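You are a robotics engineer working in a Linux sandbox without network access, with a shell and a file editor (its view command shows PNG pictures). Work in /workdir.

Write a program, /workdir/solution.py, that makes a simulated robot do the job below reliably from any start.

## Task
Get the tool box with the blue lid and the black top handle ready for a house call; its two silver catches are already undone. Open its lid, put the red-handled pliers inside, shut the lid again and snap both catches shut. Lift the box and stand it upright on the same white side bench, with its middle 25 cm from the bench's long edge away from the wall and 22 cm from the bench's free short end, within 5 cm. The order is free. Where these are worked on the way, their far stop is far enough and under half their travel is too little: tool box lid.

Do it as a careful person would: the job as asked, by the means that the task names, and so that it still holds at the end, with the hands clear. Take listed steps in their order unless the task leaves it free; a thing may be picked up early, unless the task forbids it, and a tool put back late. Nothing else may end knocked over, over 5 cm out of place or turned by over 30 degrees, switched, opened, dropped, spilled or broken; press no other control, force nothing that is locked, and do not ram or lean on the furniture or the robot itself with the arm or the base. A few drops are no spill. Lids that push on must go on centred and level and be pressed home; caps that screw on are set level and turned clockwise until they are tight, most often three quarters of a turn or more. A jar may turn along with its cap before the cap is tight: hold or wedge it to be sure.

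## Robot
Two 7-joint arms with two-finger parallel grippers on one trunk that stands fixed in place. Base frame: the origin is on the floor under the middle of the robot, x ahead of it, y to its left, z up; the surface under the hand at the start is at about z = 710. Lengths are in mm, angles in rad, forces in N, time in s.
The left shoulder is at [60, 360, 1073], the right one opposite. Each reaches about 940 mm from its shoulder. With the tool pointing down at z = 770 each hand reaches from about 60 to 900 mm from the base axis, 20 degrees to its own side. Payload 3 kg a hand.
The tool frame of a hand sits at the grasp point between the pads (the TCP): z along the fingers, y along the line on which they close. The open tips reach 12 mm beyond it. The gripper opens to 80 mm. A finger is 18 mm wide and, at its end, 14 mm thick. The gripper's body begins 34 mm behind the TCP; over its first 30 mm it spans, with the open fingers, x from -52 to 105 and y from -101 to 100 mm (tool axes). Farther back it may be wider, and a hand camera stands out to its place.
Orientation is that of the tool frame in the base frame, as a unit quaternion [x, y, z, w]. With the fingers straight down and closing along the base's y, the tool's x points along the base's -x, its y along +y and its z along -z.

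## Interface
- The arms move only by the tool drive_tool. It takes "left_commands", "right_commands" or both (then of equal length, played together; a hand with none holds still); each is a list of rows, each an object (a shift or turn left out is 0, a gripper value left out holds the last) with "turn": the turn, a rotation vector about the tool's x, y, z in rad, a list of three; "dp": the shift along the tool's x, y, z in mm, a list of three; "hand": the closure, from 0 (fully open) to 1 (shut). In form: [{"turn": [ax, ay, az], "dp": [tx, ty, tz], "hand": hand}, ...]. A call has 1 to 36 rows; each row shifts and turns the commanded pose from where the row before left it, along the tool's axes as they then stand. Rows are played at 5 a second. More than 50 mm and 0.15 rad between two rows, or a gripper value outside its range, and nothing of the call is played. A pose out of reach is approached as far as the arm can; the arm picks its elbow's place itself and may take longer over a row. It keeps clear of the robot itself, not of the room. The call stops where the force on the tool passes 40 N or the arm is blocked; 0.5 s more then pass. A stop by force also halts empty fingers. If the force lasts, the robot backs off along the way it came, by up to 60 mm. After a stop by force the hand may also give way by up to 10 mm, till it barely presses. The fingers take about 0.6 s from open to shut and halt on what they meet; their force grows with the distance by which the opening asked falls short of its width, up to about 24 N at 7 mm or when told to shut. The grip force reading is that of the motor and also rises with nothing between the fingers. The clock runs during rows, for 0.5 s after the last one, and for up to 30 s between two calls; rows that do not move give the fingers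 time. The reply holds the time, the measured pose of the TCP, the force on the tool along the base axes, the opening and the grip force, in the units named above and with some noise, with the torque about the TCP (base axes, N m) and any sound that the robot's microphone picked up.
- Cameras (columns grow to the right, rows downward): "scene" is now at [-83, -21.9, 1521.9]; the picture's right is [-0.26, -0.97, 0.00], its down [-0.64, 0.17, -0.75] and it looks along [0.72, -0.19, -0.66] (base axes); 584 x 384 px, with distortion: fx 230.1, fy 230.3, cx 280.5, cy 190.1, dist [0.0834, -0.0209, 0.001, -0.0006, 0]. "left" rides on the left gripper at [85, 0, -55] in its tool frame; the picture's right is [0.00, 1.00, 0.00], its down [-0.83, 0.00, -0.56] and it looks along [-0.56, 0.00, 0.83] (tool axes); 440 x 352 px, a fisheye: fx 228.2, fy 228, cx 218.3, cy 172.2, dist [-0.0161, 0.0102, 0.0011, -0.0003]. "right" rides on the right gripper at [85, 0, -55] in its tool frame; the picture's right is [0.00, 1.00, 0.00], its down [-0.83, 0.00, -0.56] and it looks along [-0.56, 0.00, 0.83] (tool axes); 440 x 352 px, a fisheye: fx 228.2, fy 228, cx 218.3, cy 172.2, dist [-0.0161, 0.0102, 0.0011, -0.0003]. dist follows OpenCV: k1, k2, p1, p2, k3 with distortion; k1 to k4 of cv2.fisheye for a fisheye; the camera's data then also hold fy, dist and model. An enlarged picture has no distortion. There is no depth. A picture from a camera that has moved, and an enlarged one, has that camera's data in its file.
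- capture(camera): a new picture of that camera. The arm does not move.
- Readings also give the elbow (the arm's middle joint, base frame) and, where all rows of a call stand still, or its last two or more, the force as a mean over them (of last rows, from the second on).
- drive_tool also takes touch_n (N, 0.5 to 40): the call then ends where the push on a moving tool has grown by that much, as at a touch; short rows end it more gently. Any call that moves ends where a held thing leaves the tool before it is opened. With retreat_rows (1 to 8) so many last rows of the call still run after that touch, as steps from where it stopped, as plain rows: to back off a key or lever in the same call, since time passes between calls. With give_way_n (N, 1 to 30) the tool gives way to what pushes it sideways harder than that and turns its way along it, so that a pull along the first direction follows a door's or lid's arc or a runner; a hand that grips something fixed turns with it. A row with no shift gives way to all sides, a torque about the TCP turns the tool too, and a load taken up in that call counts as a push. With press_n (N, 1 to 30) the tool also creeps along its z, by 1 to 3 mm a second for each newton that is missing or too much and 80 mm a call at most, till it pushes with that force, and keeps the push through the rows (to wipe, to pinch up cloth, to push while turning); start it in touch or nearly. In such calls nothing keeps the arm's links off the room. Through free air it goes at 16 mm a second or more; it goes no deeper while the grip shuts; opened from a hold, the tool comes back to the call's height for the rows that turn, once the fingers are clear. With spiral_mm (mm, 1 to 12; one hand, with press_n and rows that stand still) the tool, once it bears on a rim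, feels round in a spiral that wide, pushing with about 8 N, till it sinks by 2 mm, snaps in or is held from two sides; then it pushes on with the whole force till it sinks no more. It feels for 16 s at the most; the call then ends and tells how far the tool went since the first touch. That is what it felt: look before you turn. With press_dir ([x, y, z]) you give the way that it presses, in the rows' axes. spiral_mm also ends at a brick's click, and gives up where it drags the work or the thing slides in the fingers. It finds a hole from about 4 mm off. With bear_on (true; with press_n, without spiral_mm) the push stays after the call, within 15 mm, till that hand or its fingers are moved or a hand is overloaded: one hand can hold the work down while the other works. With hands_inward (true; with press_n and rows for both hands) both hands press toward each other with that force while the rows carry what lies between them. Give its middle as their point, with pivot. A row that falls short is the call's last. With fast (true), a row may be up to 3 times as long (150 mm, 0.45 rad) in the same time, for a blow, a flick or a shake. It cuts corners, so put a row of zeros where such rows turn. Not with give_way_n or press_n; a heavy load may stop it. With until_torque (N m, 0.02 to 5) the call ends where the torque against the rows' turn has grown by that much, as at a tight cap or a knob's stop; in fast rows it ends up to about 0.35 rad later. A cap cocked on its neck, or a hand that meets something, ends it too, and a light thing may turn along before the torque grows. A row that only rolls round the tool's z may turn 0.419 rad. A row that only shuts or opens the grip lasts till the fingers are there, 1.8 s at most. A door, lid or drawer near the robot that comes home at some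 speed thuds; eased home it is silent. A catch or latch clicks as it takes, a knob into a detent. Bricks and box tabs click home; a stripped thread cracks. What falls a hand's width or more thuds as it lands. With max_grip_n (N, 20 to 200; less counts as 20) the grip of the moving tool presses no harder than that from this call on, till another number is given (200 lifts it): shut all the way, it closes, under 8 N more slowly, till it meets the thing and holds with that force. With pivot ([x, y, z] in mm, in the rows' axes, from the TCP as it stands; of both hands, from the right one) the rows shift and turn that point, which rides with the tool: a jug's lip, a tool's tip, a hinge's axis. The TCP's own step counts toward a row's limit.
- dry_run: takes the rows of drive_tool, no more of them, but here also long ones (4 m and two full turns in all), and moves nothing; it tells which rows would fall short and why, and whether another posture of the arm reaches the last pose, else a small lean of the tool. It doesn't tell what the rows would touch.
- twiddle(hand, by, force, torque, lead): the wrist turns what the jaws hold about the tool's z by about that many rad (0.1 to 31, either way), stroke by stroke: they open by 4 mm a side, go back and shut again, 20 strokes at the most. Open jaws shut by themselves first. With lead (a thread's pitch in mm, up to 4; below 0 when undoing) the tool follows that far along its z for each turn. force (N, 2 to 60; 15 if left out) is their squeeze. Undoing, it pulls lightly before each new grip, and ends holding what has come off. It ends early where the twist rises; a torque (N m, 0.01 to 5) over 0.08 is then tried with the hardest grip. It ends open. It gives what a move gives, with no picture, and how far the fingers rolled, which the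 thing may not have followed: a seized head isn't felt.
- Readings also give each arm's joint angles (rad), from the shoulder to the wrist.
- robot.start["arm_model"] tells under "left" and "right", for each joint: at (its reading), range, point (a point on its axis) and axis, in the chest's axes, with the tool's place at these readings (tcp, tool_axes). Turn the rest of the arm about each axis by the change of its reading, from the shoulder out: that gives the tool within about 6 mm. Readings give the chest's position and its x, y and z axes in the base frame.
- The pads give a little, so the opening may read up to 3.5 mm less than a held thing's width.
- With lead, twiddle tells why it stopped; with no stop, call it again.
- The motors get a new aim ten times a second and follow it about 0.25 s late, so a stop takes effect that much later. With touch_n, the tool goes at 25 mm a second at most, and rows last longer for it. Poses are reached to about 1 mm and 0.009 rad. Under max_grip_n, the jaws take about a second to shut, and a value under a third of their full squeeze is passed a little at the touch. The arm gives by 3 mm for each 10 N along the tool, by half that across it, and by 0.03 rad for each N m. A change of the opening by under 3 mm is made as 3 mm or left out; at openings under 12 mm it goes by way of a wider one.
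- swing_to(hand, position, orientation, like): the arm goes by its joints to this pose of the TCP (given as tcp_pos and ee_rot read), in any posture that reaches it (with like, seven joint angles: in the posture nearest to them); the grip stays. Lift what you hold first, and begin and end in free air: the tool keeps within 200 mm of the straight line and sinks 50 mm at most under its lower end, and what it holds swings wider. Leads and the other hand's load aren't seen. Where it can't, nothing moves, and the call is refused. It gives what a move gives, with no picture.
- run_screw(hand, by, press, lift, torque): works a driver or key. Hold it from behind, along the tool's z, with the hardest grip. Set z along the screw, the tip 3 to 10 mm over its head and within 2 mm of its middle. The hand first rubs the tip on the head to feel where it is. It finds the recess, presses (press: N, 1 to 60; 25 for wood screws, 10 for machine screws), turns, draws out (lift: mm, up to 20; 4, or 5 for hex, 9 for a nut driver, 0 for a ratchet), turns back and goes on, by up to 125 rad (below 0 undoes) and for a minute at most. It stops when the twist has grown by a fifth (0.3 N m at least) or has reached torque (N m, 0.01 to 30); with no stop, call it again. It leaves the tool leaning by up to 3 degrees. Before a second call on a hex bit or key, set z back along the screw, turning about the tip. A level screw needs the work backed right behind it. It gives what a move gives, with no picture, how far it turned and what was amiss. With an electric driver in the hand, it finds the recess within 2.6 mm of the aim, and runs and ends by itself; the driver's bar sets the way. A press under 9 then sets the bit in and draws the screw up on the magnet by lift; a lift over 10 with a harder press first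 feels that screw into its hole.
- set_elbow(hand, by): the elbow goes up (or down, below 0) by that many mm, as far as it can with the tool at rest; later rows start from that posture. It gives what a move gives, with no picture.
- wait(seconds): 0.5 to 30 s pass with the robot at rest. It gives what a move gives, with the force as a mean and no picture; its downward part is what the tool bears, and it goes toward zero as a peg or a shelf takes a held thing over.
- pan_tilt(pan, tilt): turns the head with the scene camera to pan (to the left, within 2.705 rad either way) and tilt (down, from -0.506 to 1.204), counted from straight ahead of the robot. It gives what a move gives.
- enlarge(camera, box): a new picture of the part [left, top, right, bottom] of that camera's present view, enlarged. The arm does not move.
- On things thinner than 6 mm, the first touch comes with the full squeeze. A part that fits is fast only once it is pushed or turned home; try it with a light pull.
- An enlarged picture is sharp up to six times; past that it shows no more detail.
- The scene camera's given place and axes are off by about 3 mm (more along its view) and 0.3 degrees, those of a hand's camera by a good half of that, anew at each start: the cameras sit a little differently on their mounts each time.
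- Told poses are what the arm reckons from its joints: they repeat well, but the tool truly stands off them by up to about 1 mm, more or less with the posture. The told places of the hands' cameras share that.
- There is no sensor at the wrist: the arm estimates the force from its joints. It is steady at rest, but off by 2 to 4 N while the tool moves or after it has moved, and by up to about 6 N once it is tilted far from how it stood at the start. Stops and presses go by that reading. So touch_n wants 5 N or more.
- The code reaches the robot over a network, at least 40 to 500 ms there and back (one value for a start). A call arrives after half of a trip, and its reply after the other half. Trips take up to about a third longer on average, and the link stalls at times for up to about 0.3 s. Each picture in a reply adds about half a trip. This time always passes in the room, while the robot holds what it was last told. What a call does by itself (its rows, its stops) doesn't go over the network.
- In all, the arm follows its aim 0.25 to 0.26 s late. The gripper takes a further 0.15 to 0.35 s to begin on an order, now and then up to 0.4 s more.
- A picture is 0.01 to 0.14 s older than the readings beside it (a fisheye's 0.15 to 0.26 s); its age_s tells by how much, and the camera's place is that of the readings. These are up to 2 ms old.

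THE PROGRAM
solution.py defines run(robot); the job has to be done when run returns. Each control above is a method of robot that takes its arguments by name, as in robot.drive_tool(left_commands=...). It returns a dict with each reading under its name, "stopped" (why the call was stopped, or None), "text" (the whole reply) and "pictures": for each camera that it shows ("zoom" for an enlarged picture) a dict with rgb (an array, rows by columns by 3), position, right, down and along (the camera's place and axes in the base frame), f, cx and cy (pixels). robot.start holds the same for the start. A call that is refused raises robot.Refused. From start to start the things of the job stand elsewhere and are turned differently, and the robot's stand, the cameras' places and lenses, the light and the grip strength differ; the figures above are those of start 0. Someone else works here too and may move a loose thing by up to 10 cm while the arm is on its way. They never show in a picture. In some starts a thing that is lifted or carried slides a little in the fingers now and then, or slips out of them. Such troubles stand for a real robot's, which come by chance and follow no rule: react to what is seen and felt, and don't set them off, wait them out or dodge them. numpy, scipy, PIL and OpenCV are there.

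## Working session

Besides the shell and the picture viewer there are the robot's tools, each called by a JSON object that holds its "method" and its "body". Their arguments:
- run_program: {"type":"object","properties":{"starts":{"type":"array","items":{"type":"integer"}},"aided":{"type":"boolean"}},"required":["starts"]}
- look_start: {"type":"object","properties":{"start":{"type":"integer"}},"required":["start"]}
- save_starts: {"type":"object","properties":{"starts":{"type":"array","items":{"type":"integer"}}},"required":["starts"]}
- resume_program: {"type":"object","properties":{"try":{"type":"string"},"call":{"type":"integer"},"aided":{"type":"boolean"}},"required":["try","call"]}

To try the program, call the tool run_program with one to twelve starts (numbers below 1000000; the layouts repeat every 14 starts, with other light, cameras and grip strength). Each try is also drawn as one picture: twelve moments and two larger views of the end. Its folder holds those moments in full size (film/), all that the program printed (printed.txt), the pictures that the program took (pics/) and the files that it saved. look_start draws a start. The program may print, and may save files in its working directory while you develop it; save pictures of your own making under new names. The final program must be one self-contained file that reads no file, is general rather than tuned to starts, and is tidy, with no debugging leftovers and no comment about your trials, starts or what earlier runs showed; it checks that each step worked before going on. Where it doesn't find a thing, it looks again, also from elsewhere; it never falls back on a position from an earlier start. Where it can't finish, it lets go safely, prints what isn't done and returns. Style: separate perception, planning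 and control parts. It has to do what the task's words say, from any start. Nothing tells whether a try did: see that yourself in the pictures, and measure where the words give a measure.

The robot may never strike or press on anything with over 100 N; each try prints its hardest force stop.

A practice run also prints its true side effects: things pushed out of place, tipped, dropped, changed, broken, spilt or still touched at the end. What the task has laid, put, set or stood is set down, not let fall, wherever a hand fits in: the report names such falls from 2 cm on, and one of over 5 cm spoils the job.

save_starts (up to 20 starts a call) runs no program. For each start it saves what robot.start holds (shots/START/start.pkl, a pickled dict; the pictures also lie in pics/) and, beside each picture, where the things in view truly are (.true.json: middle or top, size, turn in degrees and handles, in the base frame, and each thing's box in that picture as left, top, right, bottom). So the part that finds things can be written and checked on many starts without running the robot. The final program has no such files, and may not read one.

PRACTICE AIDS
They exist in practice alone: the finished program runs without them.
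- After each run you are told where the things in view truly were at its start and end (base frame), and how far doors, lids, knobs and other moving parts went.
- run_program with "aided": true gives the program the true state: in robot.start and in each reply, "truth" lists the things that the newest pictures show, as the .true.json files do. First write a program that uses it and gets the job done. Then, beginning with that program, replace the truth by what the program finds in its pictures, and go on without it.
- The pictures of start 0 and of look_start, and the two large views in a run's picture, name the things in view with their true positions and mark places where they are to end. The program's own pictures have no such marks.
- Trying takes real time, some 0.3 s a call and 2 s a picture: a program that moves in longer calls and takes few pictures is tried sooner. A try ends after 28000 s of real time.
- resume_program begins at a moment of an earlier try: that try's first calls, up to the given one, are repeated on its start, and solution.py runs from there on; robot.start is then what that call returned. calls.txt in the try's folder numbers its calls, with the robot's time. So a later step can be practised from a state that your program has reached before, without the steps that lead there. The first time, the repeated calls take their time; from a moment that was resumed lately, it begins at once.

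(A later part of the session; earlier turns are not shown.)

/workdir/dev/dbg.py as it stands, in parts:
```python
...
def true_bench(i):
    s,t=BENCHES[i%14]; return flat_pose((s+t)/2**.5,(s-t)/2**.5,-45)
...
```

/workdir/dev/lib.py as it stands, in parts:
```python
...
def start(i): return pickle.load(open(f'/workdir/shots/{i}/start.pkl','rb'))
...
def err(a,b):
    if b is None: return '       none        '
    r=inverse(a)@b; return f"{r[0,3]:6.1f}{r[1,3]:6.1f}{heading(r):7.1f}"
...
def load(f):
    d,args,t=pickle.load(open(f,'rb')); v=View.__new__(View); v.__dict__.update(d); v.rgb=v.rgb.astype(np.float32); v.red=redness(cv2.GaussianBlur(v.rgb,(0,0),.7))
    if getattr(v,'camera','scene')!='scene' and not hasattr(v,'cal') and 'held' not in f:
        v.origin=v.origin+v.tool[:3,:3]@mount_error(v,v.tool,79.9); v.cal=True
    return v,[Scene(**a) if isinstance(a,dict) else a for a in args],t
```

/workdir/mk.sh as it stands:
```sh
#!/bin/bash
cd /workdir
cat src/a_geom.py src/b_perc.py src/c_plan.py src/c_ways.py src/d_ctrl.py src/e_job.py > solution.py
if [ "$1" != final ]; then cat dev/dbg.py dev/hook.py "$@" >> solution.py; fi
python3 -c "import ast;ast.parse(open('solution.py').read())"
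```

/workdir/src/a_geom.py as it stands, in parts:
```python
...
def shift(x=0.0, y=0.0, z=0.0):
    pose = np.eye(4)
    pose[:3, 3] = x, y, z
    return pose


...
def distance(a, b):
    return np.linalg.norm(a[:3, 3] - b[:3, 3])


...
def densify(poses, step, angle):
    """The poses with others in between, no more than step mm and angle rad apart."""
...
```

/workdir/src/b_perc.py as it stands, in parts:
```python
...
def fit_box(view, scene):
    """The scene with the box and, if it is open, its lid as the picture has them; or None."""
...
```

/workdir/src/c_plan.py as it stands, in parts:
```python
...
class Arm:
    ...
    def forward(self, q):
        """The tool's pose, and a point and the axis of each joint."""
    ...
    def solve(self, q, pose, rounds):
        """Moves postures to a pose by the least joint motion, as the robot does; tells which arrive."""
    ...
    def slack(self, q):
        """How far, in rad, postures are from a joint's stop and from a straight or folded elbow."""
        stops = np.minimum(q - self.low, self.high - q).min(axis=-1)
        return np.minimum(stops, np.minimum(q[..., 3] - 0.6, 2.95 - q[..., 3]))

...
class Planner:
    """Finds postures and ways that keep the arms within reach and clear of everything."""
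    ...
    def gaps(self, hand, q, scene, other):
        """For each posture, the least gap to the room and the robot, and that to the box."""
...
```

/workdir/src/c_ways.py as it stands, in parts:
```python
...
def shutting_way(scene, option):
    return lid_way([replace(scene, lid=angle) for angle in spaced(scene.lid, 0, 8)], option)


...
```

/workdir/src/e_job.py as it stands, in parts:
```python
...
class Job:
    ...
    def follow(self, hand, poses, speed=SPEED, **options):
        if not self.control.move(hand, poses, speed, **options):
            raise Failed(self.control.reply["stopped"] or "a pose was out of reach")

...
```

{"method": "run_program", "body": {"starts": [0,1,2,5], "aided": true}}

```text
start 0: the program ran to its end; ended at 343 s after 188 calls; force stops 0; side effects: none; picture: runs/031_start0/film.png
truly, at the start (base frame, mm): tool box lid middle [670.0, 80.0, 874.0], turned to -0.0 degrees (shut 0.0, open 105.0); pliers middle [594.0, -231.0, 718.0], turned 126.0 degrees; tool box middle [669.0, 80.0, 771.0], turned -133.0 degrees; left tool box catch middle [651.0, 249.0, 796.0], turned to 90.0 degrees (shut 0.0, open 90.0); right tool box catch middle [500.0, 84.0, 796.0], turned to 90.0 degrees (shut 0.0, open 90.0)
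truly, at the end (base frame, mm): tool box lid middle [578.0, -80.0, 874.0], turned to -0.0 degrees (shut 0.0, open 105.0); tool box middle [578.0, -80.0, 771.0], turned -136.0 degrees; left tool box catch middle [583.0, 75.0, 828.0], turned to 0.0 degrees (shut 0.0, open 90.0); right tool box catch middle [423.0, -82.0, 828.0], turned to 0.0 degrees (shut 0.0, open 90.0)
truly, parts that move: tool box lid turns from 0 (shut) to 105 (open) degrees: -0 at the start, -0 to 105 on the way, -0 at the end; left tool box catch turns from 0 (shut) to 90 (open) degrees: 90 at the start, -0 to 90 on the way, 0 at the end; right tool box catch turns from 0 (shut) to 90 (open) degrees: 90 at the start, -0 to 90 on the way, 0 at the end
 0.2 [(45, 65), 0, 150]
 #19 left box [1.0, 1.0] dz -1.7 lid 104.7 prior -0.0,1.1,0.0deg fit 0.1,1.2,0.1deg true lid 105.0
[171] plan left 0.2 [(45, 65), 0, 150]
 #20 left box [1.0, 1.0] dz -1.7 lid 104.7 prior 0.1,1.2,0.1deg fit 0.0,1.2,0.1deg true lid 105.0
Could not shut the lid: the hand found no way from where it looked
 #22 scene box [0.98, 0.99] dz -4.5 lid 105.2 prior 6.3,11.5,0.1deg fit -0.0,-2.2,-0.1deg true lid 105.0
[181] plan left 0.2 [(45, 65), 0, 150]
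 #23 left box [1.0, 1.0] dz -1.8 lid 104.7 prior -0.0,-2.2,-0.1deg fit -0.1,1.3,0.1deg true lid 105.0
[187] plan left 0.2 [(45, 65), 0, 150]
 #24 left box [1.0, 1.0] dz -1.7 lid 104.9 prior -0.1,1.3,0.1deg fit 0.2,1.2,0.0deg true lid 105.0
[190] plan left 0.2 [(45, 65), 0, 150]
 #25 left box [1.0, 1.0] dz -1.7 lid 105.0 prior 0.2,1.2,0.0deg fit 0.3,1.2,0.1deg true lid 105.0
Could not shut the lid: the hand found no way from where it looked
 #27 scene box [1.0, 0.99] dz -4.6 lid 105.2 prior 6.3,11.5,0.1deg fit -0.0,-2.3,-0.1deg true lid 105.0
[199] plan left 0.2 [(45, 65), 0, 150]
 #28 left box [1.0, 1.0] dz -1.7 lid 104.9 prior -0.0,-2.3,-0.1deg fit 0.1,1.5,0.1deg true lid 105.0
  gap 70.0 gf 24.7
  [224] drive_tool ['heard: thud'] {'l': 70.0, 'r': 79.9}
 #29 left box [0.98, 0.94] dz 0.1 lid 0.0 prior 3.9,0.7,0.3deg fit 0.1,0.6,0.1deg true lid -0.0
[229] plan left 0.5 [50, 0, 130]
 #30 left box [0.94, 0.96] dz -0.2 lid 0.0 prior 0.1,0.6,0.1deg fit -0.7,1.4,-0.1deg true lid -0.0
 #30 catch -1 90.5 q 1.00 true 90.0
  gap 36.0 gf 24.2
[246] plan left 0.4 [35, 0, -90]
 #31 left box [0.98, 0.98] dz -0.9 lid 0.0 prior -1.1,1.4,-0.2deg fit 0.1,0.8,-0.3deg true lid -0.0
 #31 catch -1 12.0 q 0.96 true 10.7
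  [257] drive_tool ['heard: click'] {'l': 54.4, 'r': 79.9}
  gap 54.4 gf 23.0
[261] plan right 0.6 [40, 180, 80]
 #32 right box [1.0, 1.0] dz 0.1 lid 0.0 prior 0.5,0.8,-0.1deg fit 0.4,-0.3,0.1deg true lid -0.0
 #32 catch 1 82.9 q 0.94 true 90.0
  gap 36.0 gf 24.5
[289] plan right 0.5 [35, 0, 90]
 #33 right box [0.96, 0.96] dz 0.2 lid 0.0 prior 0.7,0.4,-0.1deg fit -0.2,0.9,-0.0deg true lid -0.0
 #33 catch 1 19.5 q 1.00 true 19.2
  [300] drive_tool ['heard: click'] {'l': 79.9, 'r': 54.7}
  gap 54.7 gf 23.3
[304] plan left 0.3 [True, 0, 90]
 #34 left box [1.0, 0.98] dz -1.2 lid 0.0 prior 0.1,0.8,-0.2deg fit 1.9,2.5,-0.3deg true lid -0.0
  gap 18.0 gf 24.2
 #36 scene box [0.99, 0.99] dz -4.5 lid 0.0 prior 0.9,2.8,0.1deg fit -0.5,-2.0,-0.2deg true lid -0.0
The tool box is packed, latched and in its place.

start 1: the program ran to its end; ended at 473 s after 224 calls; force stops 0; side effects: none; picture: runs/031_start1/film.png
truly, at the start (base frame, mm): tool box lid middle [823.0, 73.0, 874.0], turned to -0.0 degrees (shut 0.0, open 105.0); pliers middle [463.0, -81.0, 718.0], turned 52.0 degrees; tool box middle [822.0, 73.0, 771.0], turned -45.0 degrees; left tool box catch middle [653.0, 62.0, 796.0], turned to 90.0 degrees (shut 0.0, open 90.0); right tool box catch middle [811.0, -96.0, 796.0], turned to 90.0 degrees (shut 0.0, open 90.0); white side bench top [530.0, -177.0, 710.0], turned -135.0 degrees
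truly, at the end (base frame, mm): tool box lid middle [511.0, -229.0, 874.0], turned to -0.0 degrees (shut 0.0, open 105.0); tool box middle [511.0, -230.0, 771.0], turned -45.0 degrees; left tool box catch middle [357.0, -226.0, 828.0], turned to 0.0 degrees (shut 0.0, open 90.0); right tool box catch middle [515.0, -384.0, 828.0], turned to 0.0 degrees (shut 0.0, open 90.0); white side bench top [530.0, -177.0, 710.0], turned -135.0 degrees
truly, parts that move: tool box lid turns from 0 (shut) to 105 (open) degrees: -0 at the start, -0 to 105 on the way, -0 at the end; left tool box catch turns from 0 (shut) to 90 (open) degrees: 90 at the start, -0 to 90 on the way, 0 at the end; right tool box catch turns from 0 (shut) to 90 (open) degrees: 90 at the start, -0 to 90 on the way, 0 at the end
.2,-0.6,0.3deg true lid -0.0
  gap 70.0 gf 20.8
 #26 right box [0.72, 0.84] dz 0.1 lid 0.0 prior 5.0,-0.5,0.1deg fit -0.1,-0.8,0.3deg true lid -0.0
[194] plan left 0.8 [(45, 45), 180, 150]
 #27 left box [1.0, 0.99] dz 0.1 lid 0.0 prior -0.1,-0.8,0.3deg fit 0.2,-1.9,0.2deg true lid -0.0
  gap 70.0 gf 21.1
 #28 left box [1.0, 1.0] dz -0.6 lid 104.9 prior 2.0,0.2,0.4deg fit 0.3,-0.9,0.3deg true lid 105.0
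[238] plan left 1.6 [0, 0, 'none']
 #29 left pliers [0.92, 0.5] 3.7,-2.1,0.7deg at [ 246.9 -155. ] 7 spread 0
  gap 53.5 gf 21.0
 #30 held [0.84, 0.84, 0.84] (array([-1.2,  0.4,  2.3]), array([-0. ,  2.6, -1.3])) true tilt 0
 #31 held [0.84, 0.84, 0.84] (array([-0.1, -0.3,  3.1]), array([-0. ,  3.4, -0.7])) true tilt 1
  [287] drive_tool ['stopped in row 11 (left hand): the force on the tool changed by as much as was asked; the commanded pose now l'] {'l': 53.2, 'r': 80.0}
 #32 in box True {'name': 'pliers', 'centre': [744.0, -12.0, 722.0], 'size': [173.0, 40.0, 16.0], 'yaw': 45.0, 'tilt': 1, 'foot_top_z': [712.0, 731.0], 'handles': [[710.0, -35.0, 721.0]]}
[294] plan right 0.8 [(25, 30), 0, 150]
 #33 right box [0.99, 0.98] dz -0.3 lid 105.0 prior 0.3,-0.9,0.3deg fit -0.2,0.8,0.6deg true lid 105.0
  gap 70.0 gf 21.0
 #34 right box [1.0, 1.0] dz 0.4 lid 0.0 prior 2.2,-1.4,0.1deg fit 0.1,-0.6,0.2deg true lid -0.0
[335] plan right 0.4 [62, 0, 130]
 #35 right box [0.96, 0.92] dz 0.5 lid 0.0 prior 0.1,-0.6,0.2deg fit 0.2,-0.3,0.2deg true lid -0.0
 #35 catch -1 89.4 q 0.99 true 90.0
  gap 36.0 gf 20.9
[359] plan left 0.4 [35, 0, 90]
 #36 left box [0.96, 0.94] dz -0.9 lid 0.0 prior -0.6,-1.0,0.2deg fit -0.2,-1.0,0.2deg true lid -0.0
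 #36 catch -1 11.6 q 0.95 true 10.3
  [381] drive_tool ['heard: click'] {'l': 54.2, 'r': 80.0}
  gap 54.2 gf 20.1
[385] plan right 0.4 [50, 0, 130]
 #37 right box [1.0, 0.99] dz 0.4 lid 0.0 prior -0.2,-1.0,0.2deg fit 0.2,-1.3,0.2deg true lid -0.0
 #37 catch 1 89.9 q 0.99 true 90.0
  gap 36.0 gf 20.8
[414] plan right 0.3 [35, 0, 90]
 #38 right box [0.98, 0.96] dz -0.7 lid 0.0 prior 0.2,-1.3,0.2deg fit 0.1,-0.7,0.1deg true lid -0.0
 #38 catch 1 13.0 q 1.00 true 11.5
  [427] drive_tool ['heard: click'] {'l': 80.0, 'r': 55.0}
  gap 55.0 gf 20.2
[431] plan right 0.5 [True, 0, 90]
 #39 right box [1.0, 0.99] dz -0.4 lid 0.0 prior -0.3,-0.7,0.3deg fit 1.5,0.1,0.2deg true lid -0.0
  gap 18.0 gf 21.3
 #41 scene box [0.99, 0.97] dz 1.0 lid 0.0 prior -2.2,5.5,0.3deg fit -2.7,1.8,0.1deg true lid -0.0
The tool box is packed, latched and in its place.

start 2: the program ran to its end; ended at 242 s after 124 calls; force stops 0; side effects: none; picture: runs/031_start2/film.png
truly, at the start (base frame, mm): tool box lid middle [699.0, 102.0, 874.0], turned to -0.0 degrees (shut 0.0, open 105.0); pliers middle [390.0, -222.0, 718.0], turned 75.0 degrees; tool box middle [698.0, 102.0, 771.0], turned -45.0 degrees; left tool box catch middle [529.0, 92.0, 796.0], turned to 90.0 degrees (shut 0.0, open 90.0); right tool box catch middle [687.0, -67.0, 796.0], turned to 90.0 degrees (shut 0.0, open 90.0); white side bench top [566.0, -71.0, 710.0], turned -135.0 degrees
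truly, at the end (base frame, mm): tool box lid middle [549.0, -119.0, 874.0], turned to -0.0 degrees (shut 0.0, open 105.0); tool box middle [549.0, -120.0, 771.0], turned -45.0 degrees; left tool box catch middle [394.0, -115.0, 828.0], turned to 0.0 degrees (shut 0.0, open 90.0); right tool box catch middle [552.0, -274.0, 828.0], turned to 0.0 degrees (shut 0.0, open 90.0); white side bench top [566.0, -71.0, 710.0], turned -135.0 degrees
truly, parts that move: tool box lid turns from 0 (shut) to 105 (open) degrees: -0 at the start, -0 to 105 on the way, -0 at the end; left tool box catch turns from 0 (shut) to 90 (open) degrees: 90 at the start, -0 to 90 on the way, 0 at the end; right tool box catch turns from 0 (shut) to 90 (open) degrees: 90 at the start, -0 to 90 on the way, 0 at the end
.5 lid 0.0 prior -2.3,-0.7,0.2deg fit -5.7,-1.6,0.4deg true lid -0.0
 #4 scene pliers [0.93, 0.55] 0.2,3.9,-0.0deg at [457.2   5.8] 30 spread 0
[11] plan left 0.7 [(55, 80), 180, 150]
 #5 left box [1.0, 1.0] dz -1.9 lid 0.0 prior -5.7,-1.6,0.4deg fit 1.8,-1.0,-0.1deg true lid -0.0
  gap 69.8 gf 35.0
 #6 left box [1.0, 1.0] dz -1.9 lid 104.3 prior 2.1,-0.2,0.1deg fit -0.0,-0.2,0.1deg true lid 105.0
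[40] plan left 1.5 [0, 180, 'none']
 #7 left pliers [0.84, 0.47] 4.8,-1.4,1.5deg at [458.4   6.9] 32 spread 0
  gap 53.5 gf 35.4
 #8 held [0.87, 0.87, 0.87] (array([-1.6,  0.6, -0.3]), array([-0. ,  1.1, -1.4])) true tilt 0
 #9 held [0.84, 0.84, 0.84] (array([-1.7,  0.6, -1.4]), array([ 0. , -1.6, -0.6])) true tilt 4
  [84] drive_tool ['stopped in row 11 (left hand): the force on the tool changed by as much as was asked; the commanded pose now l'] {'l': 53.5, 'r': 79.9}
 #10 in box True {'name': 'pliers', 'centre': [697.0, 112.0, 722.0], 'size': [173.0, 40.0, 16.0], 'yaw': -136.0, 'tilt': 1, 'foot_top_z': [712.0, 731.0], 'handles': [[732.0, 135.0, 721.0]]}
[90] plan left 0.5 [(45, 65), 180, 150]
 #11 left box [1.0, 1.0] dz -2.7 lid 104.8 prior -0.0,-0.2,0.1deg fit 1.2,-0.3,0.0deg true lid 105.0
  gap 69.8 gf 35.1
 #12 left box [0.99, 0.98] dz -1.4 lid 0.0 prior 4.4,1.1,-0.1deg fit 2.1,-0.7,-0.1deg true lid -0.0
[121] plan right 0.3 [62, 0, 130]
 #13 right box [0.82, 0.82] dz 0.2 lid 0.0 prior 2.1,-0.7,-0.1deg fit -0.2,1.3,-0.1deg true lid -0.0
 #13 catch -1 90.1 q 0.98 true 90.0
  gap 35.8 gf 35.4
[146] plan left 0.4 [35, 0, 90]
 #14 left box [0.96, 0.94] dz -1.9 lid 0.0 prior -0.6,-0.1,0.1deg fit 1.3,-0.2,-0.1deg true lid -0.0
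 #14 catch -1 13.9 q 0.88 true 11.6
  [163] drive_tool ['heard: click'] {'l': 54.5, 'r': 79.4}
  gap 54.5 gf 33.6
[166] plan right 0.5 [50, 0, 130]
 #15 right box [0.99, 0.99] dz 0.6 lid 0.0 prior 1.0,0.5,-0.3deg fit -0.0,-0.2,-0.2deg true lid -0.0
 #15 catch 1 89.8 q 0.98 true 90.0
  gap 35.8 gf 34.9
[191] plan right 0.4 [35, 0, 90]
 #16 right box [0.99, 0.99] dz -0.5 lid 0.0 prior -0.4,-0.2,-0.0deg fit 0.1,0.1,-0.1deg true lid -0.0
 #16 catch 1 12.7 q 0.97 true 11.3
  [201] drive_tool ['heard: click'] {'l': 79.9, 'r': 53.8}
  gap 53.8 gf 33.9
[204] plan left 0.1 [True, 0, 90]
 #17 left box [1.0, 0.99] dz -1.7 lid 0.0 prior 0.1,0.1,-0.1deg fit 1.6,0.0,-0.0deg true lid -0.0
  gap 17.8 gf 35.1
 #19 scene box [1.0, 0.97] dz -0.1 lid 0.0 prior -5.0,4.3,0.1deg fit -5.0,0.5,0.4deg true lid -0.0
The tool box is packed, latched and in its place.

start 5: the program ran to its end; ended at 318 s after 171 calls; force stops 0; side effects: none; picture: runs/031_start5/film.png
truly, at the start (base frame, mm): tool box lid middle [686.0, 225.0, 874.0], turned to -0.0 degrees (shut 0.0, open 105.0); pliers middle [609.0, -180.0, 718.0], turned -161.0 degrees; tool box middle [686.0, 225.0, 771.0], turned -122.0 degrees; left tool box catch middle [637.0, 388.0, 796.0], turned to 90.0 degrees (shut 0.0, open 90.0); right tool box catch middle [518.0, 198.0, 796.0], turned to 90.0 degrees (shut 0.0, open 90.0); white side bench top [566.0, 0.0, 710.0], turned -135.0 degrees
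truly, at the end (base frame, mm): tool box lid middle [544.0, -46.0, 874.0], turned to -0.0 degrees (shut 0.0, open 105.0); tool box middle [543.0, -46.0, 771.0], turned -135.0 degrees; left tool box catch middle [548.0, 109.0, 828.0], turned to 0.0 degrees (shut 0.0, open 90.0); right tool box catch middle [389.0, -49.0, 828.0], turned to 0.0 degrees (shut 0.0, open 90.0)
truly, parts that move: tool box lid turns from 0 (shut) to 105 (open) degrees: -0 at the start, -0 to 105 on the way, -0 at the end; left tool box catch turns from 0 (shut) to 90 (open) degrees: 90 at the start, -0 to 90 on the way, 0 at the end; right tool box catch turns from 0 (shut) to 90 (open) degrees: 90 at the start, 0 to 90 on the way, 0 at the end
80.0, 'r': 53.3}
 #10 in box True {'name': 'pliers', 'centre': [649.0, 151.0, 722.0], 'size': [173.0, 40.0, 16.0], 'yaw': -32.0, 'tilt': 1, 'foot_top_z': [712.0, 731.0], 'handles': [[619.0, 179.0, 721.0]]}
[103] plan left 0.1 [(45, 65), 0, 150]
 #11 left box [1.0, 0.99] dz -0.9 lid 104.6 prior -0.7,2.1,0.1deg fit -0.4,3.1,0.3deg true lid 105.0
  gap 69.8 gf 22.3
  [135] drive_tool ['heard: thud'] {'l': 70.1, 'r': 80.0}
 #12 left box [0.99, 0.94] dz 0.4 lid 0.0 prior 3.3,-0.1,0.4deg fit -0.3,0.7,0.3deg true lid -0.0
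[139] plan left 0.5 [50, 0, 130]
 #13 left box [0.99, 0.93] dz 0.4 lid 0.0 prior -0.3,0.7,0.3deg fit -0.1,0.9,0.4deg true lid -0.0
 #13 catch -1 89.3 q 0.94 true 90.0
  gap 36.0 gf 22.1
[156] plan left 0.4 [35, 0, -90]
 #14 left box [0.96, 0.96] dz 0.2 lid 0.0 prior 0.0,0.1,0.2deg fit -0.5,0.7,-0.0deg true lid -0.0
 #14 catch -1 12.6 q 0.98 true 11.7
  [166] drive_tool ['heard: click'] {'l': 55.2, 'r': 80.0}
  gap 55.2 gf 21.7
[170] plan left 1.1 [62, 0, 80]
 #15 left box [0.99, 0.97] dz -0.0 lid 0.0 prior -0.9,0.8,-0.3deg fit -0.5,0.2,0.2deg true lid -0.0
 #15 catch 1 90.6 q 0.97 true 90.0
  gap 36.0 gf 21.7
[189] plan right 0.5 [42, 0, -90]
 #16 right box [0.95, 0.94] dz -0.5 lid 0.0 prior -0.8,-1.1,0.2deg fit 0.6,-0.6,-0.0deg true lid -0.0
 #16 catch 1 11.7 q 0.91 true 10.9
  [209] drive_tool ['heard: click'] {'l': 80.0, 'r': 0.0}
  gap 0.0 gf 16.6
Could not snap the right catch: the jaws missed their hold
 #18 scene box [0.99, 0.98] dz -5.2 lid 0.0 prior 4.9,4.5,-2.4deg fit 1.7,-0.6,0.2deg true lid -0.0
[222] plan right 0.6 [42, 0, 90]
 #19 right box [0.91, 0.94] dz 0.5 lid 0.0 prior 1.7,-0.6,0.2deg fit 0.5,0.6,0.1deg true lid -0.0
 #19 catch 1 1.0 q 0.96 true 0.0
  gap 0.0 gf 15.4
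Could not snap the right catch: the jaws missed their hold
 #21 scene box [1.0, 0.99] dz -5.1 lid 0.0 prior 6.3,6.1,-2.5deg fit 2.0,0.6,0.0deg true lid -0.0
[253] plan right 0.5 [35, 0, -90]
 #22 right box [0.95, 0.94] dz -0.7 lid 0.0 prior 2.0,0.6,0.0deg fit 0.9,0.7,-0.3deg true lid -0.0
 #22 catch 1 1.3 q 0.96 true 0.0
  gap 53.9 gf 21.0
 #23 right box [0.9, 0.88] dz -0.8 lid 0.0 prior 0.9,0.7,-0.3deg fit 1.0,0.3,-0.2deg true lid -0.0
 #23 catch 1 1.3 q 0.90 true 0.0
[274] plan left 0.2 [True, 0, 90]
 #24 left box [0.89, 0.98] dz -0.4 lid 0.0 prior 1.0,0.3,-0.2deg fit 1.1,0.9,-0.1deg true lid -0.0
  gap 18.0 gf 21.5
 #26 scene box [0.98, 0.99] dz -5.1 lid 0.0 prior 4.3,2.5,0.3deg fit 1.2,0.3,0.3deg true lid -0.0
The tool box is packed, latched and in its place.
```

```bash
cd /workdir; head -48 runs/031_start0/printed.txt | cut -c1-200; echo; head -64 runs/031_start1/printed.txt | cut -c1-200; echo; head -18 runs/031_start5/printed.txt | cut -c1-200
```

```text
 #2 scene box [0.97, 0.97] dz -4.5 lid 0.0 prior 2.4,1.5,-2.3deg fit -0.6,-2.1,-0.1deg true lid -0.0
 #4 scene pliers [0.91, 0.54] 1.9,-0.8,-1.1deg at [-147.4  289.5] 168 spread 0
[12] plan right 0.3 [0, 24.0, 180]
 #5 right pliers [0.93, 0.5] 4.8,-0.3,0.2deg at [-150.3  289.6] 169 spread 0
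  gap 53.4 gf 23.4
 #6 right pliers [0.91, 0.49] 4.2,0.4,0.9deg at [-102.4  336.5] 168 spread -0
[41] plan left 0.9 [(45, 65), 0, 150]
 #7 left box [0.95, 0.93] dz -0.2 lid 0.0 prior -0.6,-2.1,-0.1deg fit -0.8,1.0,0.0deg true lid -0.0
  gap 70.0 gf 24.3
 #8 left box [1.0, 0.99] dz -1.6 lid 104.8 prior 4.4,0.8,-0.2deg fit 0.1,0.5,0.0deg true lid 105.0
[74] plan right 2.4 [0, 180, 'early']
 #9 right pliers [0.92, 0.51] 4.2,0.3,1.0deg at [-96.3 334.2] 167 spread -0
  gap 53.4 gf 24.3
 #10 held [0.85, 0.85, 0.85] (array([-1.8,  0.4,  2. ]), array([-0. ,  2. , -0.3])) true tilt 0
 #11 held [0.86, 0.86, 0.86] (array([-1. ,  0.7,  2.9]), array([-0. ,  2.2, -0.5])) true tilt 1
  [128] drive_tool ['stopped in row 11 (right hand): the force on the tool changed by as much as was asked; the commanded pose now '] {'l': 79.9, 'r': 53.4}
 #12 in box True {'name': 'pliers', 'centre': [680.0, 78.0, 722.0], 'size': [173.0, 40.0, 16.0], 'yaw': 137.0, 'tilt': 1, 'foot_top_z': [712.0, 731.0], 'handles': [[704.0, 45.0, 721.0]]}
[135] plan left 0.2 [(45, 65), 0, 150]
 #13 left box [1.0, 1.0] dz -1.3 lid 104.9 prior 0.1,0.5,0.0deg fit 0.0,1.1,-0.0deg true lid 105.0
[147] plan left 0.2 [(45, 65), 0, 150]
 #14 left box [1.0, 1.0] dz -1.7 lid 104.8 prior 0.0,1.1,-0.0deg fit 0.2,1.6,0.1deg true lid 105.0
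[150] plan left 0.2 [(45, 65), 0, 150]
 #15 left box [1.0, 1.0] dz -1.7 lid 104.9 prior 0.2,1.6,0.1deg fit 0.2,0.9,0.0deg true lid 105.0
Could not shut the lid: the hand found no way from where it looked
 #17 scene box [0.99, 0.99] dz -4.6 lid 105.2 prior 6.3,11.3,0.0deg fit -0.0,-2.3,-0.1deg true lid 105.0
[161] plan left 0.2 [(45, 65), 0, 150]
 #18 left box [1.0, 1.0] dz -1.6 lid 104.8 prior -0.0,-2.3,-0.1deg fit -0.0,1.1,0.0deg true lid 105.0
[168] plan left 0.2 [(45, 65), 0, 150]
 #19 left box [1.0, 1.0] dz -1.7 lid 104.7 prior -0.0,1.1,0.0deg fit 0.1,1.2,0.1deg true lid 105.0
[171] plan left 0.2 [(45, 65), 0, 150]
 #20 left box [1.0, 1.0] dz -1.7 lid 104.7 prior 0.1,1.2,0.1deg fit 0.0,1.2,0.1deg true lid 105.0
Could not shut the lid: the hand found no way from where it looked
 #22 scene box [0.98, 0.99] dz -4.5 lid 105.2 prior 6.3,11.5,0.1deg fit -0.0,-2.2,-0.1deg true lid 105.0
[181] plan left 0.2 [(45, 65), 0, 150]
 #23 left box [1.0, 1.0] dz -1.8 lid 104.7 prior -0.0,-2.2,-0.1deg fit -0.1,1.3,0.1deg true lid 105.0
[187] plan left 0.2 [(45, 65), 0, 150]
 #24 left box [1.0, 1.0] dz -1.7 lid 104.9 prior -0.1,1.3,0.1deg fit 0.2,1.2,0.0deg true lid 105.0
[190] plan left 0.2 [(45, 65), 0, 150]
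 #25 left box [1.0, 1.0] dz -1.7 lid 105.0 prior 0.2,1.2,0.0deg fit 0.3,1.2,0.1deg true lid 105.0
Could not shut the lid: the hand found no way from where it looked
 #27 scene box [1.0, 0.99] dz -4.6 lid 105.2 prior 6.3,11.5,0.1deg fit -0.0,-2.3,-0.1deg true lid 105.0
[199] plan left 0.2 [(45, 65), 0, 150]
 #28 left box [1.0, 1.0] dz -1.7 lid 104.9 prior -0.0,-2.3,-0.1deg fit 0.1,1.5,0.1deg true lid 105.0
  gap 70.0 gf 24.7
  [224] drive_tool ['heard: thud'] {'l': 70.0, 'r': 79.9}
 #29 left box [0.98, 0.94] dz 0.1 lid 0.0 prior 3.9,0.7,0.3deg fit 0.1,0.6,0.1deg true lid -0.0
[229] plan left 0.5 [50, 0, 130]
 #30 left box [0.94, 0.96] dz -0.2 lid 0.0 prior 0.1,0.6,0.1deg fit -0.7,1.4,-0.1deg true lid -0.0

 #2 scene box [0.99, 0.9] dz 0.7 lid 0.0 prior -1.8,2.3,0.2deg fit -4.2,2.2,0.2deg true lid -0.0
 #4 scene pliers [0.97, 0.53] -1.7,2.5,-0.7deg at [ 368.1 -153.1] 6 spread 0
[13] plan right 0.2 [(55, 80), 0, 150]
 #5 right box [0.99, 0.98] dz -0.1 lid 0.0 prior -4.2,2.2,0.2deg fit -0.4,-1.5,0.5deg true lid -0.0
  [27] drive_tool ['stopped in row 10 (right hand): the force on the tool changed by as much as was asked; the commanded pose now '] {'l': 80.0, 'r': 80.0}
  gap 70.0 gf 21.4
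  [31] drive_tool ['stopped in row 6 (right hand): the held thing left the tool; the commanded pose is now the measured one'] {'l': 80.0, 'r': 28.5}
Could not open the lid: stopped in row 6 (right hand): the held thing left the tool; the commanded pose is now the measured one
 #7 scene box [0.99, 0.91] dz 0.6 lid 0.0 prior -0.7,1.1,0.5deg fit -4.1,2.2,0.1deg true lid -0.0
 #9 scene pliers [0.97, 0.52] -1.8,2.5,-0.7deg at [ 360.9 -151.5] 6 spread 0
[51] plan right 0.3 [(55, 80), 0, 150]
 #10 right box [0.99, 0.98] dz -0.2 lid 0.0 prior -4.1,2.2,0.1deg fit -0.3,-1.3,0.5deg true lid -0.0
  [66] drive_tool ['stopped in row 9 (right hand): the force on the tool changed by as much as was asked; the commanded pose now l'] {'l': 80.0, 'r': 80.0}
  gap 70.0 gf 21.0
  [71] drive_tool ['stopped in row 11 (right hand): the held thing left the tool; the commanded pose is now the measured one'] {'l': 80.0, 'r': 59.8}
Could not open the lid: stopped in row 11 (right hand): the held thing left the tool; the commanded pose is now the measured one
 #12 scene box [0.99, 0.96] dz 0.4 lid 0.0 prior -0.8,1.6,-0.0deg fit -4.2,2.6,0.0deg true lid -0.0
 #14 scene pliers [0.97, 0.53] -1.8,2.5,-0.7deg at [ 333.5 -154.4] 6 spread 0
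[91] plan right 0.3 [(55, 80), 0, 150]
 #15 right box [0.98, 0.97] dz -0.2 lid 0.0 prior -4.2,2.6,0.0deg fit -0.3,-1.1,0.3deg true lid -0.0
  gap 70.0 gf 20.9
  [111] drive_tool ['stopped in row 13 (right hand): the held thing left the tool; the commanded pose is now the measured one'] {'l': 80.0, 'r': 43.8}
Could not open the lid: stopped in row 13 (right hand): the held thing left the tool; the commanded pose is now the measured one
 #17 scene box [0.99, 0.98] dz 0.5 lid 0.0 prior -0.9,0.8,-0.3deg fit -3.9,2.8,-0.1deg true lid -0.0
 #19 scene pliers [0.97, 0.53] -1.8,2.5,-0.6deg at [ 301.9 -156.7] 6 spread 0
[130] plan right 0.3 [(55, 80), 0, 150]
 #20 right box [0.99, 0.98] dz -0.2 lid 0.0 prior -3.9,2.8,-0.1deg fit 0.0,-1.0,0.2deg true lid -0.0
  [145] drive_tool ['stopped in row 10 (right hand): the force on the tool changed by as much as was asked; the commanded pose now '] {'l': 80.0, 'r': 80.0}
  gap 70.0 gf 21.2
  [149] drive_tool ['stopped in row 8 (right hand): the held thing left the tool; the commanded pose is now the measured one'] {'l': 80.0, 'r': 60.0}
Could not open the lid: stopped in row 8 (right hand): the held thing left the tool; the commanded pose is now the measured one
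 #22 scene box [0.99, 0.99] dz 0.5 lid 0.0 prior -1.4,2.8,0.4deg fit -3.8,3.0,-0.0deg true lid -0.0
 #24 scene pliers [0.97, 0.53] -1.8,2.5,-0.7deg at [ 287.  -155.4] 6 spread 0
[167] plan right 0.3 [(55, 80), 0, 150]
 #25 right box [0.99, 0.99] dz -0.1 lid 0.0 prior -3.8,3.0,-0.0deg fit -0.2,-0.6,0.3deg true lid -0.0
  gap 70.0 gf 20.8
 #26 right box [0.72, 0.84] dz 0.1 lid 0.0 prior 5.0,-0.5,0.1deg fit -0.1,-0.8,0.3deg true lid -0.0
[194] plan left 0.8 [(45, 45), 180, 150]
 #27 left box [1.0, 0.99] dz 0.1 lid 0.0 prior -0.1,-0.8,0.3deg fit 0.2,-1.9,0.2deg true lid -0.0
  gap 70.0 gf 21.1
 #28 left box [1.0, 1.0] dz -0.6 lid 104.9 prior 2.0,0.2,0.4deg fit 0.3,-0.9,0.3deg true lid 105.0
[238] plan left 1.6 [0, 0, 'none']
 #29 left pliers [0.92, 0.5] 3.7,-2.1,0.7deg at [ 246.9 -155. ] 7 spread 0
  gap 53.5 gf 21.0
 #30 held [0.84, 0.84, 0.84] (array([-1.2,  0.4,  2.3]), array([-0. ,  2.6, -1.3])) true tilt 0
 #31 held [0.84, 0.84, 0.84] (array([-0.1, -0.3,  3.1]), array([-0. ,  3.4, -0.7])) true tilt 1
  [287] drive_tool ['stopped in row 11 (left hand): the force on the tool changed by as much as was asked; the commanded pose now l'] {'l': 53.2, 'r': 80.0}
 #32 in box True {'name': 'pliers', 'centre': [744.0, -12.0, 722.0], 'size': [173.0, 40.0, 16.0], 'yaw': 45.0, 'tilt': 1, 'foot_top_z': [712.0, 731.0], 'handles': [[710.0, -35.0, 721.0]]}
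[294] plan right 0.8 [(25, 30), 0, 150]
 #33 right box [0.99, 0.98] dz -0.3 lid 105.0 prior 0.3,-0.9,0.3deg fit -0.2,0.8,0.6deg true lid 105.0
  gap 70.0 gf 21.0
 #34 right box [1.0, 1.0] dz 0.4 lid 0.0 prior 2.2,-1.4,0.1deg fit 0.1,-0.6,0.2deg true lid -0.0
[335] plan right 0.4 [62, 0, 130]
 #35 right box [0.96, 0.92] dz 0.5 lid 0.0 prior 0.1,-0.6,0.2deg fit 0.2,-0.3,0.2deg true lid -0.0
 #35 catch -1 89.4 q 0.99 true 90.0
  gap 36.0 gf 20.9
[359] plan left 0.4 [35, 0, 90]
 #36 left box [0.96, 0.94] dz -0.9 lid 0.0 prior -0.6,-1.0,0.2deg fit -0.2,-1.0,0.2deg true lid -0.0
 #36 catch -1 11.6 q 0.95 true 10.3
  [381] drive_tool ['heard: click'] {'l': 54.2, 'r': 80.0}
  gap 54.2 gf 20.1
[385] plan right 0.4 [50, 0, 130]
 #37 right box [1.0, 0.99] dz 0.4 lid 0.0 prior -0.2,-1.0,0.2deg fit 0.2,-1.3,0.2deg true lid -0.0
 #37 catch 1 89.9 q 0.99 true 90.0

 #2 scene box [1.0, 0.99] dz -5.1 lid 0.0 prior 9.7,6.8,-2.9deg fit 1.8,0.6,0.1deg true lid -0.0
 #4 scene pliers [0.91, 0.6] -3.7,2.3,0.7deg at [-145.9  392.5] -128 spread -0
[12] plan left 0.9 [(55, 80), 0, 90]
 #5 left box [0.69, 0.69] dz -0.1 lid 0.0 prior 1.8,0.6,0.1deg fit -0.4,1.4,0.2deg true lid -0.0
  [25] drive_tool ['stopped in row 10 (left hand): the force on the tool changed by as much as was asked; the commanded pose now l'] {'l': 80.0, 'r': 80.0}
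  gap 69.8 gf 21.8
 #6 left box [0.99, 0.99] dz -0.7 lid 104.6 prior 3.8,-0.3,-0.0deg fit -0.7,2.1,0.1deg true lid 105.0
[41] plan right 2.9 [70, 0, 'early']
 #7 right pliers [0.91, 0.49] 3.4,-0.2,0.6deg at [-143.6  386. ] -129 spread 0
  gap 53.3 gf 22.5
 #8 held [0.86, 0.86, 0.86] (array([ 3.1,  1.6, -4.9]), array([ 0.1, -9.1, -0.8])) true tilt 11
 #9 held [0.79, 0.79, 0.79] (array([ 0.9,  1.3, -3.4]), array([ 0. , -7.1, -0.8])) true tilt 12
  [97] drive_tool ['stopped in row 11 (right hand): the force on the tool changed by as much as was asked; the commanded pose now '] {'l': 80.0, 'r': 53.3}
 #10 in box True {'name': 'pliers', 'centre': [649.0, 151.0, 722.0], 'size': [173.0, 40.0, 16.0], 'yaw': -32.0, 'tilt': 1, 'foot_top_z': [712.0, 731.0], 'handles': [[619.0, 179.0, 721.0]]}
[103] plan left 0.1 [(45, 65), 0, 150]
 #11 left box [1.0, 0.99] dz -0.9 lid 104.6 prior -0.7,2.1,0.1deg fit -0.4,3.1,0.3deg true lid 105.0
  gap 69.8 gf 22.3
  [135] drive_tool ['heard: thud'] {'l': 70.1, 'r': 80.0}
```

```bash
cd /workdir; awk '$2>120 && $2<141' runs/031_start5/calls.txt; awk '$2>208 && $2<230' runs/031_start0/calls.txt; cat dev/x7.py
```

```text
60 121.7 s drive_tool
61 123.3 s drive_tool
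62 131.2 s drive_tool
63 132.4 s drive_tool
64 134.8 s drive_tool
65 136.1 s drive_tool
66 137.9 s drive_tool
67 139.0 s wait
68 139.1 s capture
119 209.2 s drive_tool
120 211.6 s drive_tool
121 213.0 s drive_tool
122 220.8 s drive_tool
123 222.0 s drive_tool
124 224.2 s drive_tool
125 225.8 s drive_tool
126 227.6 s drive_tool
127 228.7 s wait
128 228.8 s capture
def run(robot):
    job=Job(robot); job.survey(); c=job.control
    def rep(hand,tag,B):
        c.call('capture',camera='scene'); t=true_things(c.reply)
        print(tag,np.array(c.reply[hand+'_force'])@B[:3,:3],c.gap(hand),'lid',t['tool box lid']['now'],(inverse(B)@true_box(t))[:3,3],t['tool box']['yaw'],t['tool box']['tilt'])
    mk=lambda s,o: lid_way([replace(s,box=s.box@shift(a)) for a in spaced(0,30,10)],o)
    with suppress(Failed):
        hand,way,op=job.reach(mk,[((25,30),180,150)],job.eyes.box_from_hand); B=job.scene.box
        with job.holding(hand,way,(60,75)):
            rep(hand,'grip',B)
            for pose,s in way[2:-1]:
                ok=c.move(hand,[pose],15); rep(hand,'tab',B)
                if not ok: break
    for lid,speed in ((0,25),(5,25),(5,65)):
        job.recover()
        def mk(s,roll):
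            g=shift(0,0,BAR_Z-3)@turn('x',180)@turn('z',roll[0])
            return with_ends([(s.box@g,s)]+[(s.box@shift(a)@lid_pose(lid)@g,replace(s,box=s.box@shift(a))) for a in (0,30,60)]+[(s.box@shift(60)@g,replace(s,box=s.box@shift(60)))],110,90)
        with suppress(Failed):
            hand,way,op=job.reach(mk,[(90,),(-90,)],job.eyes.box_from_hand); B=job.scene.box
            with job.holding(hand,way,(10,25)):
                for pose,s in way[2:-1]:
                    ok=c.move(hand,[pose],speed); rep(hand,f'bar {lid} {speed}',B)
                job.scene=way[-1][1]
```

```bash
cd /workdir; awk '$2>130 && $2<153' runs/031_start0/calls.txt; cat > dev/x8.py <<'E'
def run(robot):
    print({k:v for k,v in robot.start.items() if 'joint' in k or 'tcp' in k or 'rot' in k})
    print(robot.start['text'])
    r=robot.wait(seconds=0.5); print({k:v for k,v in r.items() if 'joint' in k or 'tcp' in k or 'rot' in k})
E
./mk.sh dev/x8.py
```

```text
60 130.1 s drive_tool
61 133.8 s drive_tool
62 134.9 s wait
63 135.0 s capture
64 137.2 s swing_to
65 138.9 s swing_to
66 141.6 s swing_to
67 144.2 s swing_to
68 146.2 s swing_to
69 147.3 s wait
70 147.4 s capture
71 148.8 s swing_to
72 149.9 s wait
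73 150.0 s capture
74 152.1 s swing_to
```

{"method": "resume_program", "body": {"try": "031_start0", "call": 70, "aided": true}}

```text
start 0: the program ran to its end; ended at 149 s after 1 calls; force stops 0; side effects: none; picture: runs/032_start0/film.png
truly, at the start (base frame, mm): tool box lid middle [670.0, 80.0, 874.0], turned to -0.0 degrees (shut 0.0, open 105.0); pliers middle [594.0, -231.0, 718.0], turned 126.0 degrees; tool box middle [669.0, 80.0, 771.0], turned -133.0 degrees; left tool box catch middle [651.0, 249.0, 796.0], turned to 90.0 degrees (shut 0.0, open 90.0); right tool box catch middle [500.0, 84.0, 796.0], turned to 90.0 degrees (shut 0.0, open 90.0)
truly, at the end (base frame, mm): tool box lid middle [799.0, -39.0, 926.0], turned to 105.0 degrees (shut 0.0, open 105.0); pliers middle [680.0, 78.0, 722.0], turned 137.0 degrees; tool box middle [672.0, 77.0, 771.0], turned -132.0 degrees; left tool box catch middle [654.0, 245.0, 796.0], turned to 90.0 degrees (shut 0.0, open 90.0); right tool box catch middle [503.0, 80.0, 796.0], turned to 90.0 degrees (shut 0.0, open 90.0); white side bench top [601.0, -35.0, 710.0], turned -135.0 degrees
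truly, parts that move: tool box lid turns from 0 (shut) to 105 (open) degrees: -0 at the start, -0 to 105 on the way, 105 at the end; left tool box catch turns from 0 (shut) to 90 (open) degrees: 90 at the start, 90 to 90 on the way, 90 at the end; right tool box catch turns from 0 (shut) to 90 (open) degrees: 90 at the start, 90 to 90 on the way, 90 at the end
{'left_tcp_pos': [739.8, 14.4, 1181.7], 'left_ee_rot': [0.353, 0.91, -0.08, 0.202], 'left_joint angles': [0.386, 0.426, 0.077, 1.34, 0.113, 0.96, -0.337], 'right_tcp_pos': [329.8, -449.2, 1202.7], 'right_ee_rot': [-0.002, 1.0, -0.002, 0.0], 'right_joint angles': [-0.368, -0.878, 0.033, 2.477, 0.023, 1.541, -0.351]}
taken
{'left_tcp_pos': [739.8, 14.4, 1181.6], 'left_ee_rot': [0.353, 0.91, -0.08, 0.202], 'left_joint angles': [0.386, 0.426, 0.077, 1.34, 0.113, 0.96, -0.337], 'right_tcp_pos': [329.8, -449.2, 1202.7], 'right_ee_rot': [-0.002, 1.0, -0.002, 0.0], 'right_joint angles': [-0.368, -0.878, 0.033, 2.477, 0.023, 1.541, -0.351]}
```

```bash
cd /workdir; cat > tmp/t8.py <<'E'
exec(open('/workdir/dev/lib.py').read())
P=Planner(start(0)); v,a,t=load('runs/031_start0/14_box.pkl'); sc=fit_box(v,a[0]); print(sc.free_length, err(true_bench(0),sc.bench))
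q=np.array([0.386, 0.426, 0.077, 1.34, 0.113, 0.96, -0.337]); other=np.array([-0.368, -0.878, 0.033, 2.477, 0.023, 1.541, -0.351])
opt=((45,65),0,150); way=shutting_way(sc,opt); pl=P.follow('left',way,other); print(pl.cost,pl.postures[0].round(2).tolist())
tool=shift(739.8, 14.4, 1181.7); tool[:3,:3]=Rotation.from_quat([0.353, 0.91, -0.08, 0.202]).as_matrix()
print(distance(tool,way[0][0]), P.arms['left'].forward(q)[0][0][:3,3])
arm=P.arms['left']; w=[(tool,way[0][1]),*way]; q=q[None]
for k,((a,_),(b,s)) in enumerate(zip(w[:1]+w,w)):
    for pose in densify([a,b],35,.15)[1:]:
        m,arr=arm.solve(q,pose,4); print(k,arr,np.abs(m-q).max().round(2),np.column_stack([arm.slack(m),*P.gaps('left',m,s,other)]).round(2).tolist(),m.round(2).tolist()); q=m
E
python3 tmp/t8.py
```

```text
510.0   -3.0   1.5   -0.4
0.12935161621704894 [0.42, 0.43, 0.03, 1.34, 0.13, 0.96, -0.34]
1.267364769157473 [ 740.3   15.3 1181.2]
0 [ True] 0.0 [[0.74, 185.62, 187.22]] [[0.39, 0.43, 0.08, 1.34, 0.11, 0.96, -0.34]]
1 [ True] 0.01 [[0.74, 185.36, 186.91]] [[0.39, 0.43, 0.08, 1.34, 0.11, 0.96, -0.33]]
2 [ True] 0.05 [[0.74, 185.87, 156.94]] [[0.4, 0.47, 0.08, 1.34, 0.1, 0.91, -0.33]]
2 [ True] 0.05 [[0.72, 177.86, 126.91]] [[0.4, 0.53, 0.08, 1.32, 0.1, 0.88, -0.33]]
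2 [ True] 0.06 [[0.69, 147.85, 96.91]] [[0.41, 0.59, 0.08, 1.29, 0.1, 0.84, -0.32]]
2 [ True] 0.06 [[0.66, 117.85, 66.96]] [[0.42, 0.65, 0.07, 1.26, 0.09, 0.81, -0.32]]
2 [ True] 0.07 [[0.61, 87.87, 37.08]] [[0.43, 0.72, 0.07, 1.21, 0.09, 0.79, -0.32]]
3 [ True] 0.19 [[0.81, 87.99, 37.12]] [[0.4, 0.6, 0.09, 1.41, 0.11, 0.69, -0.35]]
4 [ True] 0.17 [[0.98, 88.07, 37.16]] [[0.37, 0.5, 0.11, 1.58, 0.14, 0.6, -0.39]]
5 [ True] 0.15 [[1.09, 88.22, 37.29]] [[0.34, 0.41, 0.13, 1.73, 0.19, 0.52, -0.43]]
6 [ True] 0.14 [[1.01, 88.45, 37.5]] [[0.3, 0.34, 0.16, 1.87, 0.24, 0.44, -0.5]]
7 [ True] 0.12 [[0.93, 88.74, 37.77]] [[0.26, 0.28, 0.19, 1.99, 0.32, 0.36, -0.58]]
8 [ True] 0.11 [[0.85, 89.09, 38.12]] [[0.21, 0.23, 0.25, 2.1, 0.42, 0.28, -0.68]]
9 [ True] 0.15 [[0.76, 89.44, 38.52]] [[0.14, 0.21, 0.32, 2.19, 0.57, 0.21, -0.83]]
10 [ True] 0.2 [[0.7, 89.09, 38.46]] [[0.05, 0.2, 0.42, 2.25, 0.77, 0.14, -1.03]]
11 [ True] 0.27 [[0.65, 88.76, 38.08]] [[-0.06, 0.22, 0.56, 2.28, 1.04, 0.07, -1.31]]
12 [ True] 0.36 [[0.59, 88.49, 37.77]] [[-0.2, 0.27, 0.72, 2.27, 1.37, 0.01, -1.67]]
13 [ True] 0.53 [[0.55, 88.17, 37.37]] [[-0.29, 0.36, 0.8, 2.2, 1.84, -0.03, -2.2]]
14 [ True] 0.34 [[0.63, 88.07, 37.46]] [[-0.18, 0.37, 0.64, 2.17, 2.16, 0.05, -2.54]]
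15 [ True] 0.17 [[0.54, 82.89, 35.33]] [[-0.08, 0.4, 0.5, 2.18, 2.32, 0.14, -2.71]]
16 [ True] 0.13 [[0.43, 77.81, 30.33]] [[-0.02, 0.44, 0.41, 2.18, 2.43, 0.22, -2.84]]
17 [ True] 0.11 [[0.5, 110.76, 62.31]] [[-0.1, 0.33, 0.47, 2.28, 2.36, 0.23, -2.76]]
17 [ True] 0.13 [[0.56, 144.44, 94.47]] [[-0.17, 0.21, 0.54, 2.39, 2.26, 0.25, -2.62]]
```

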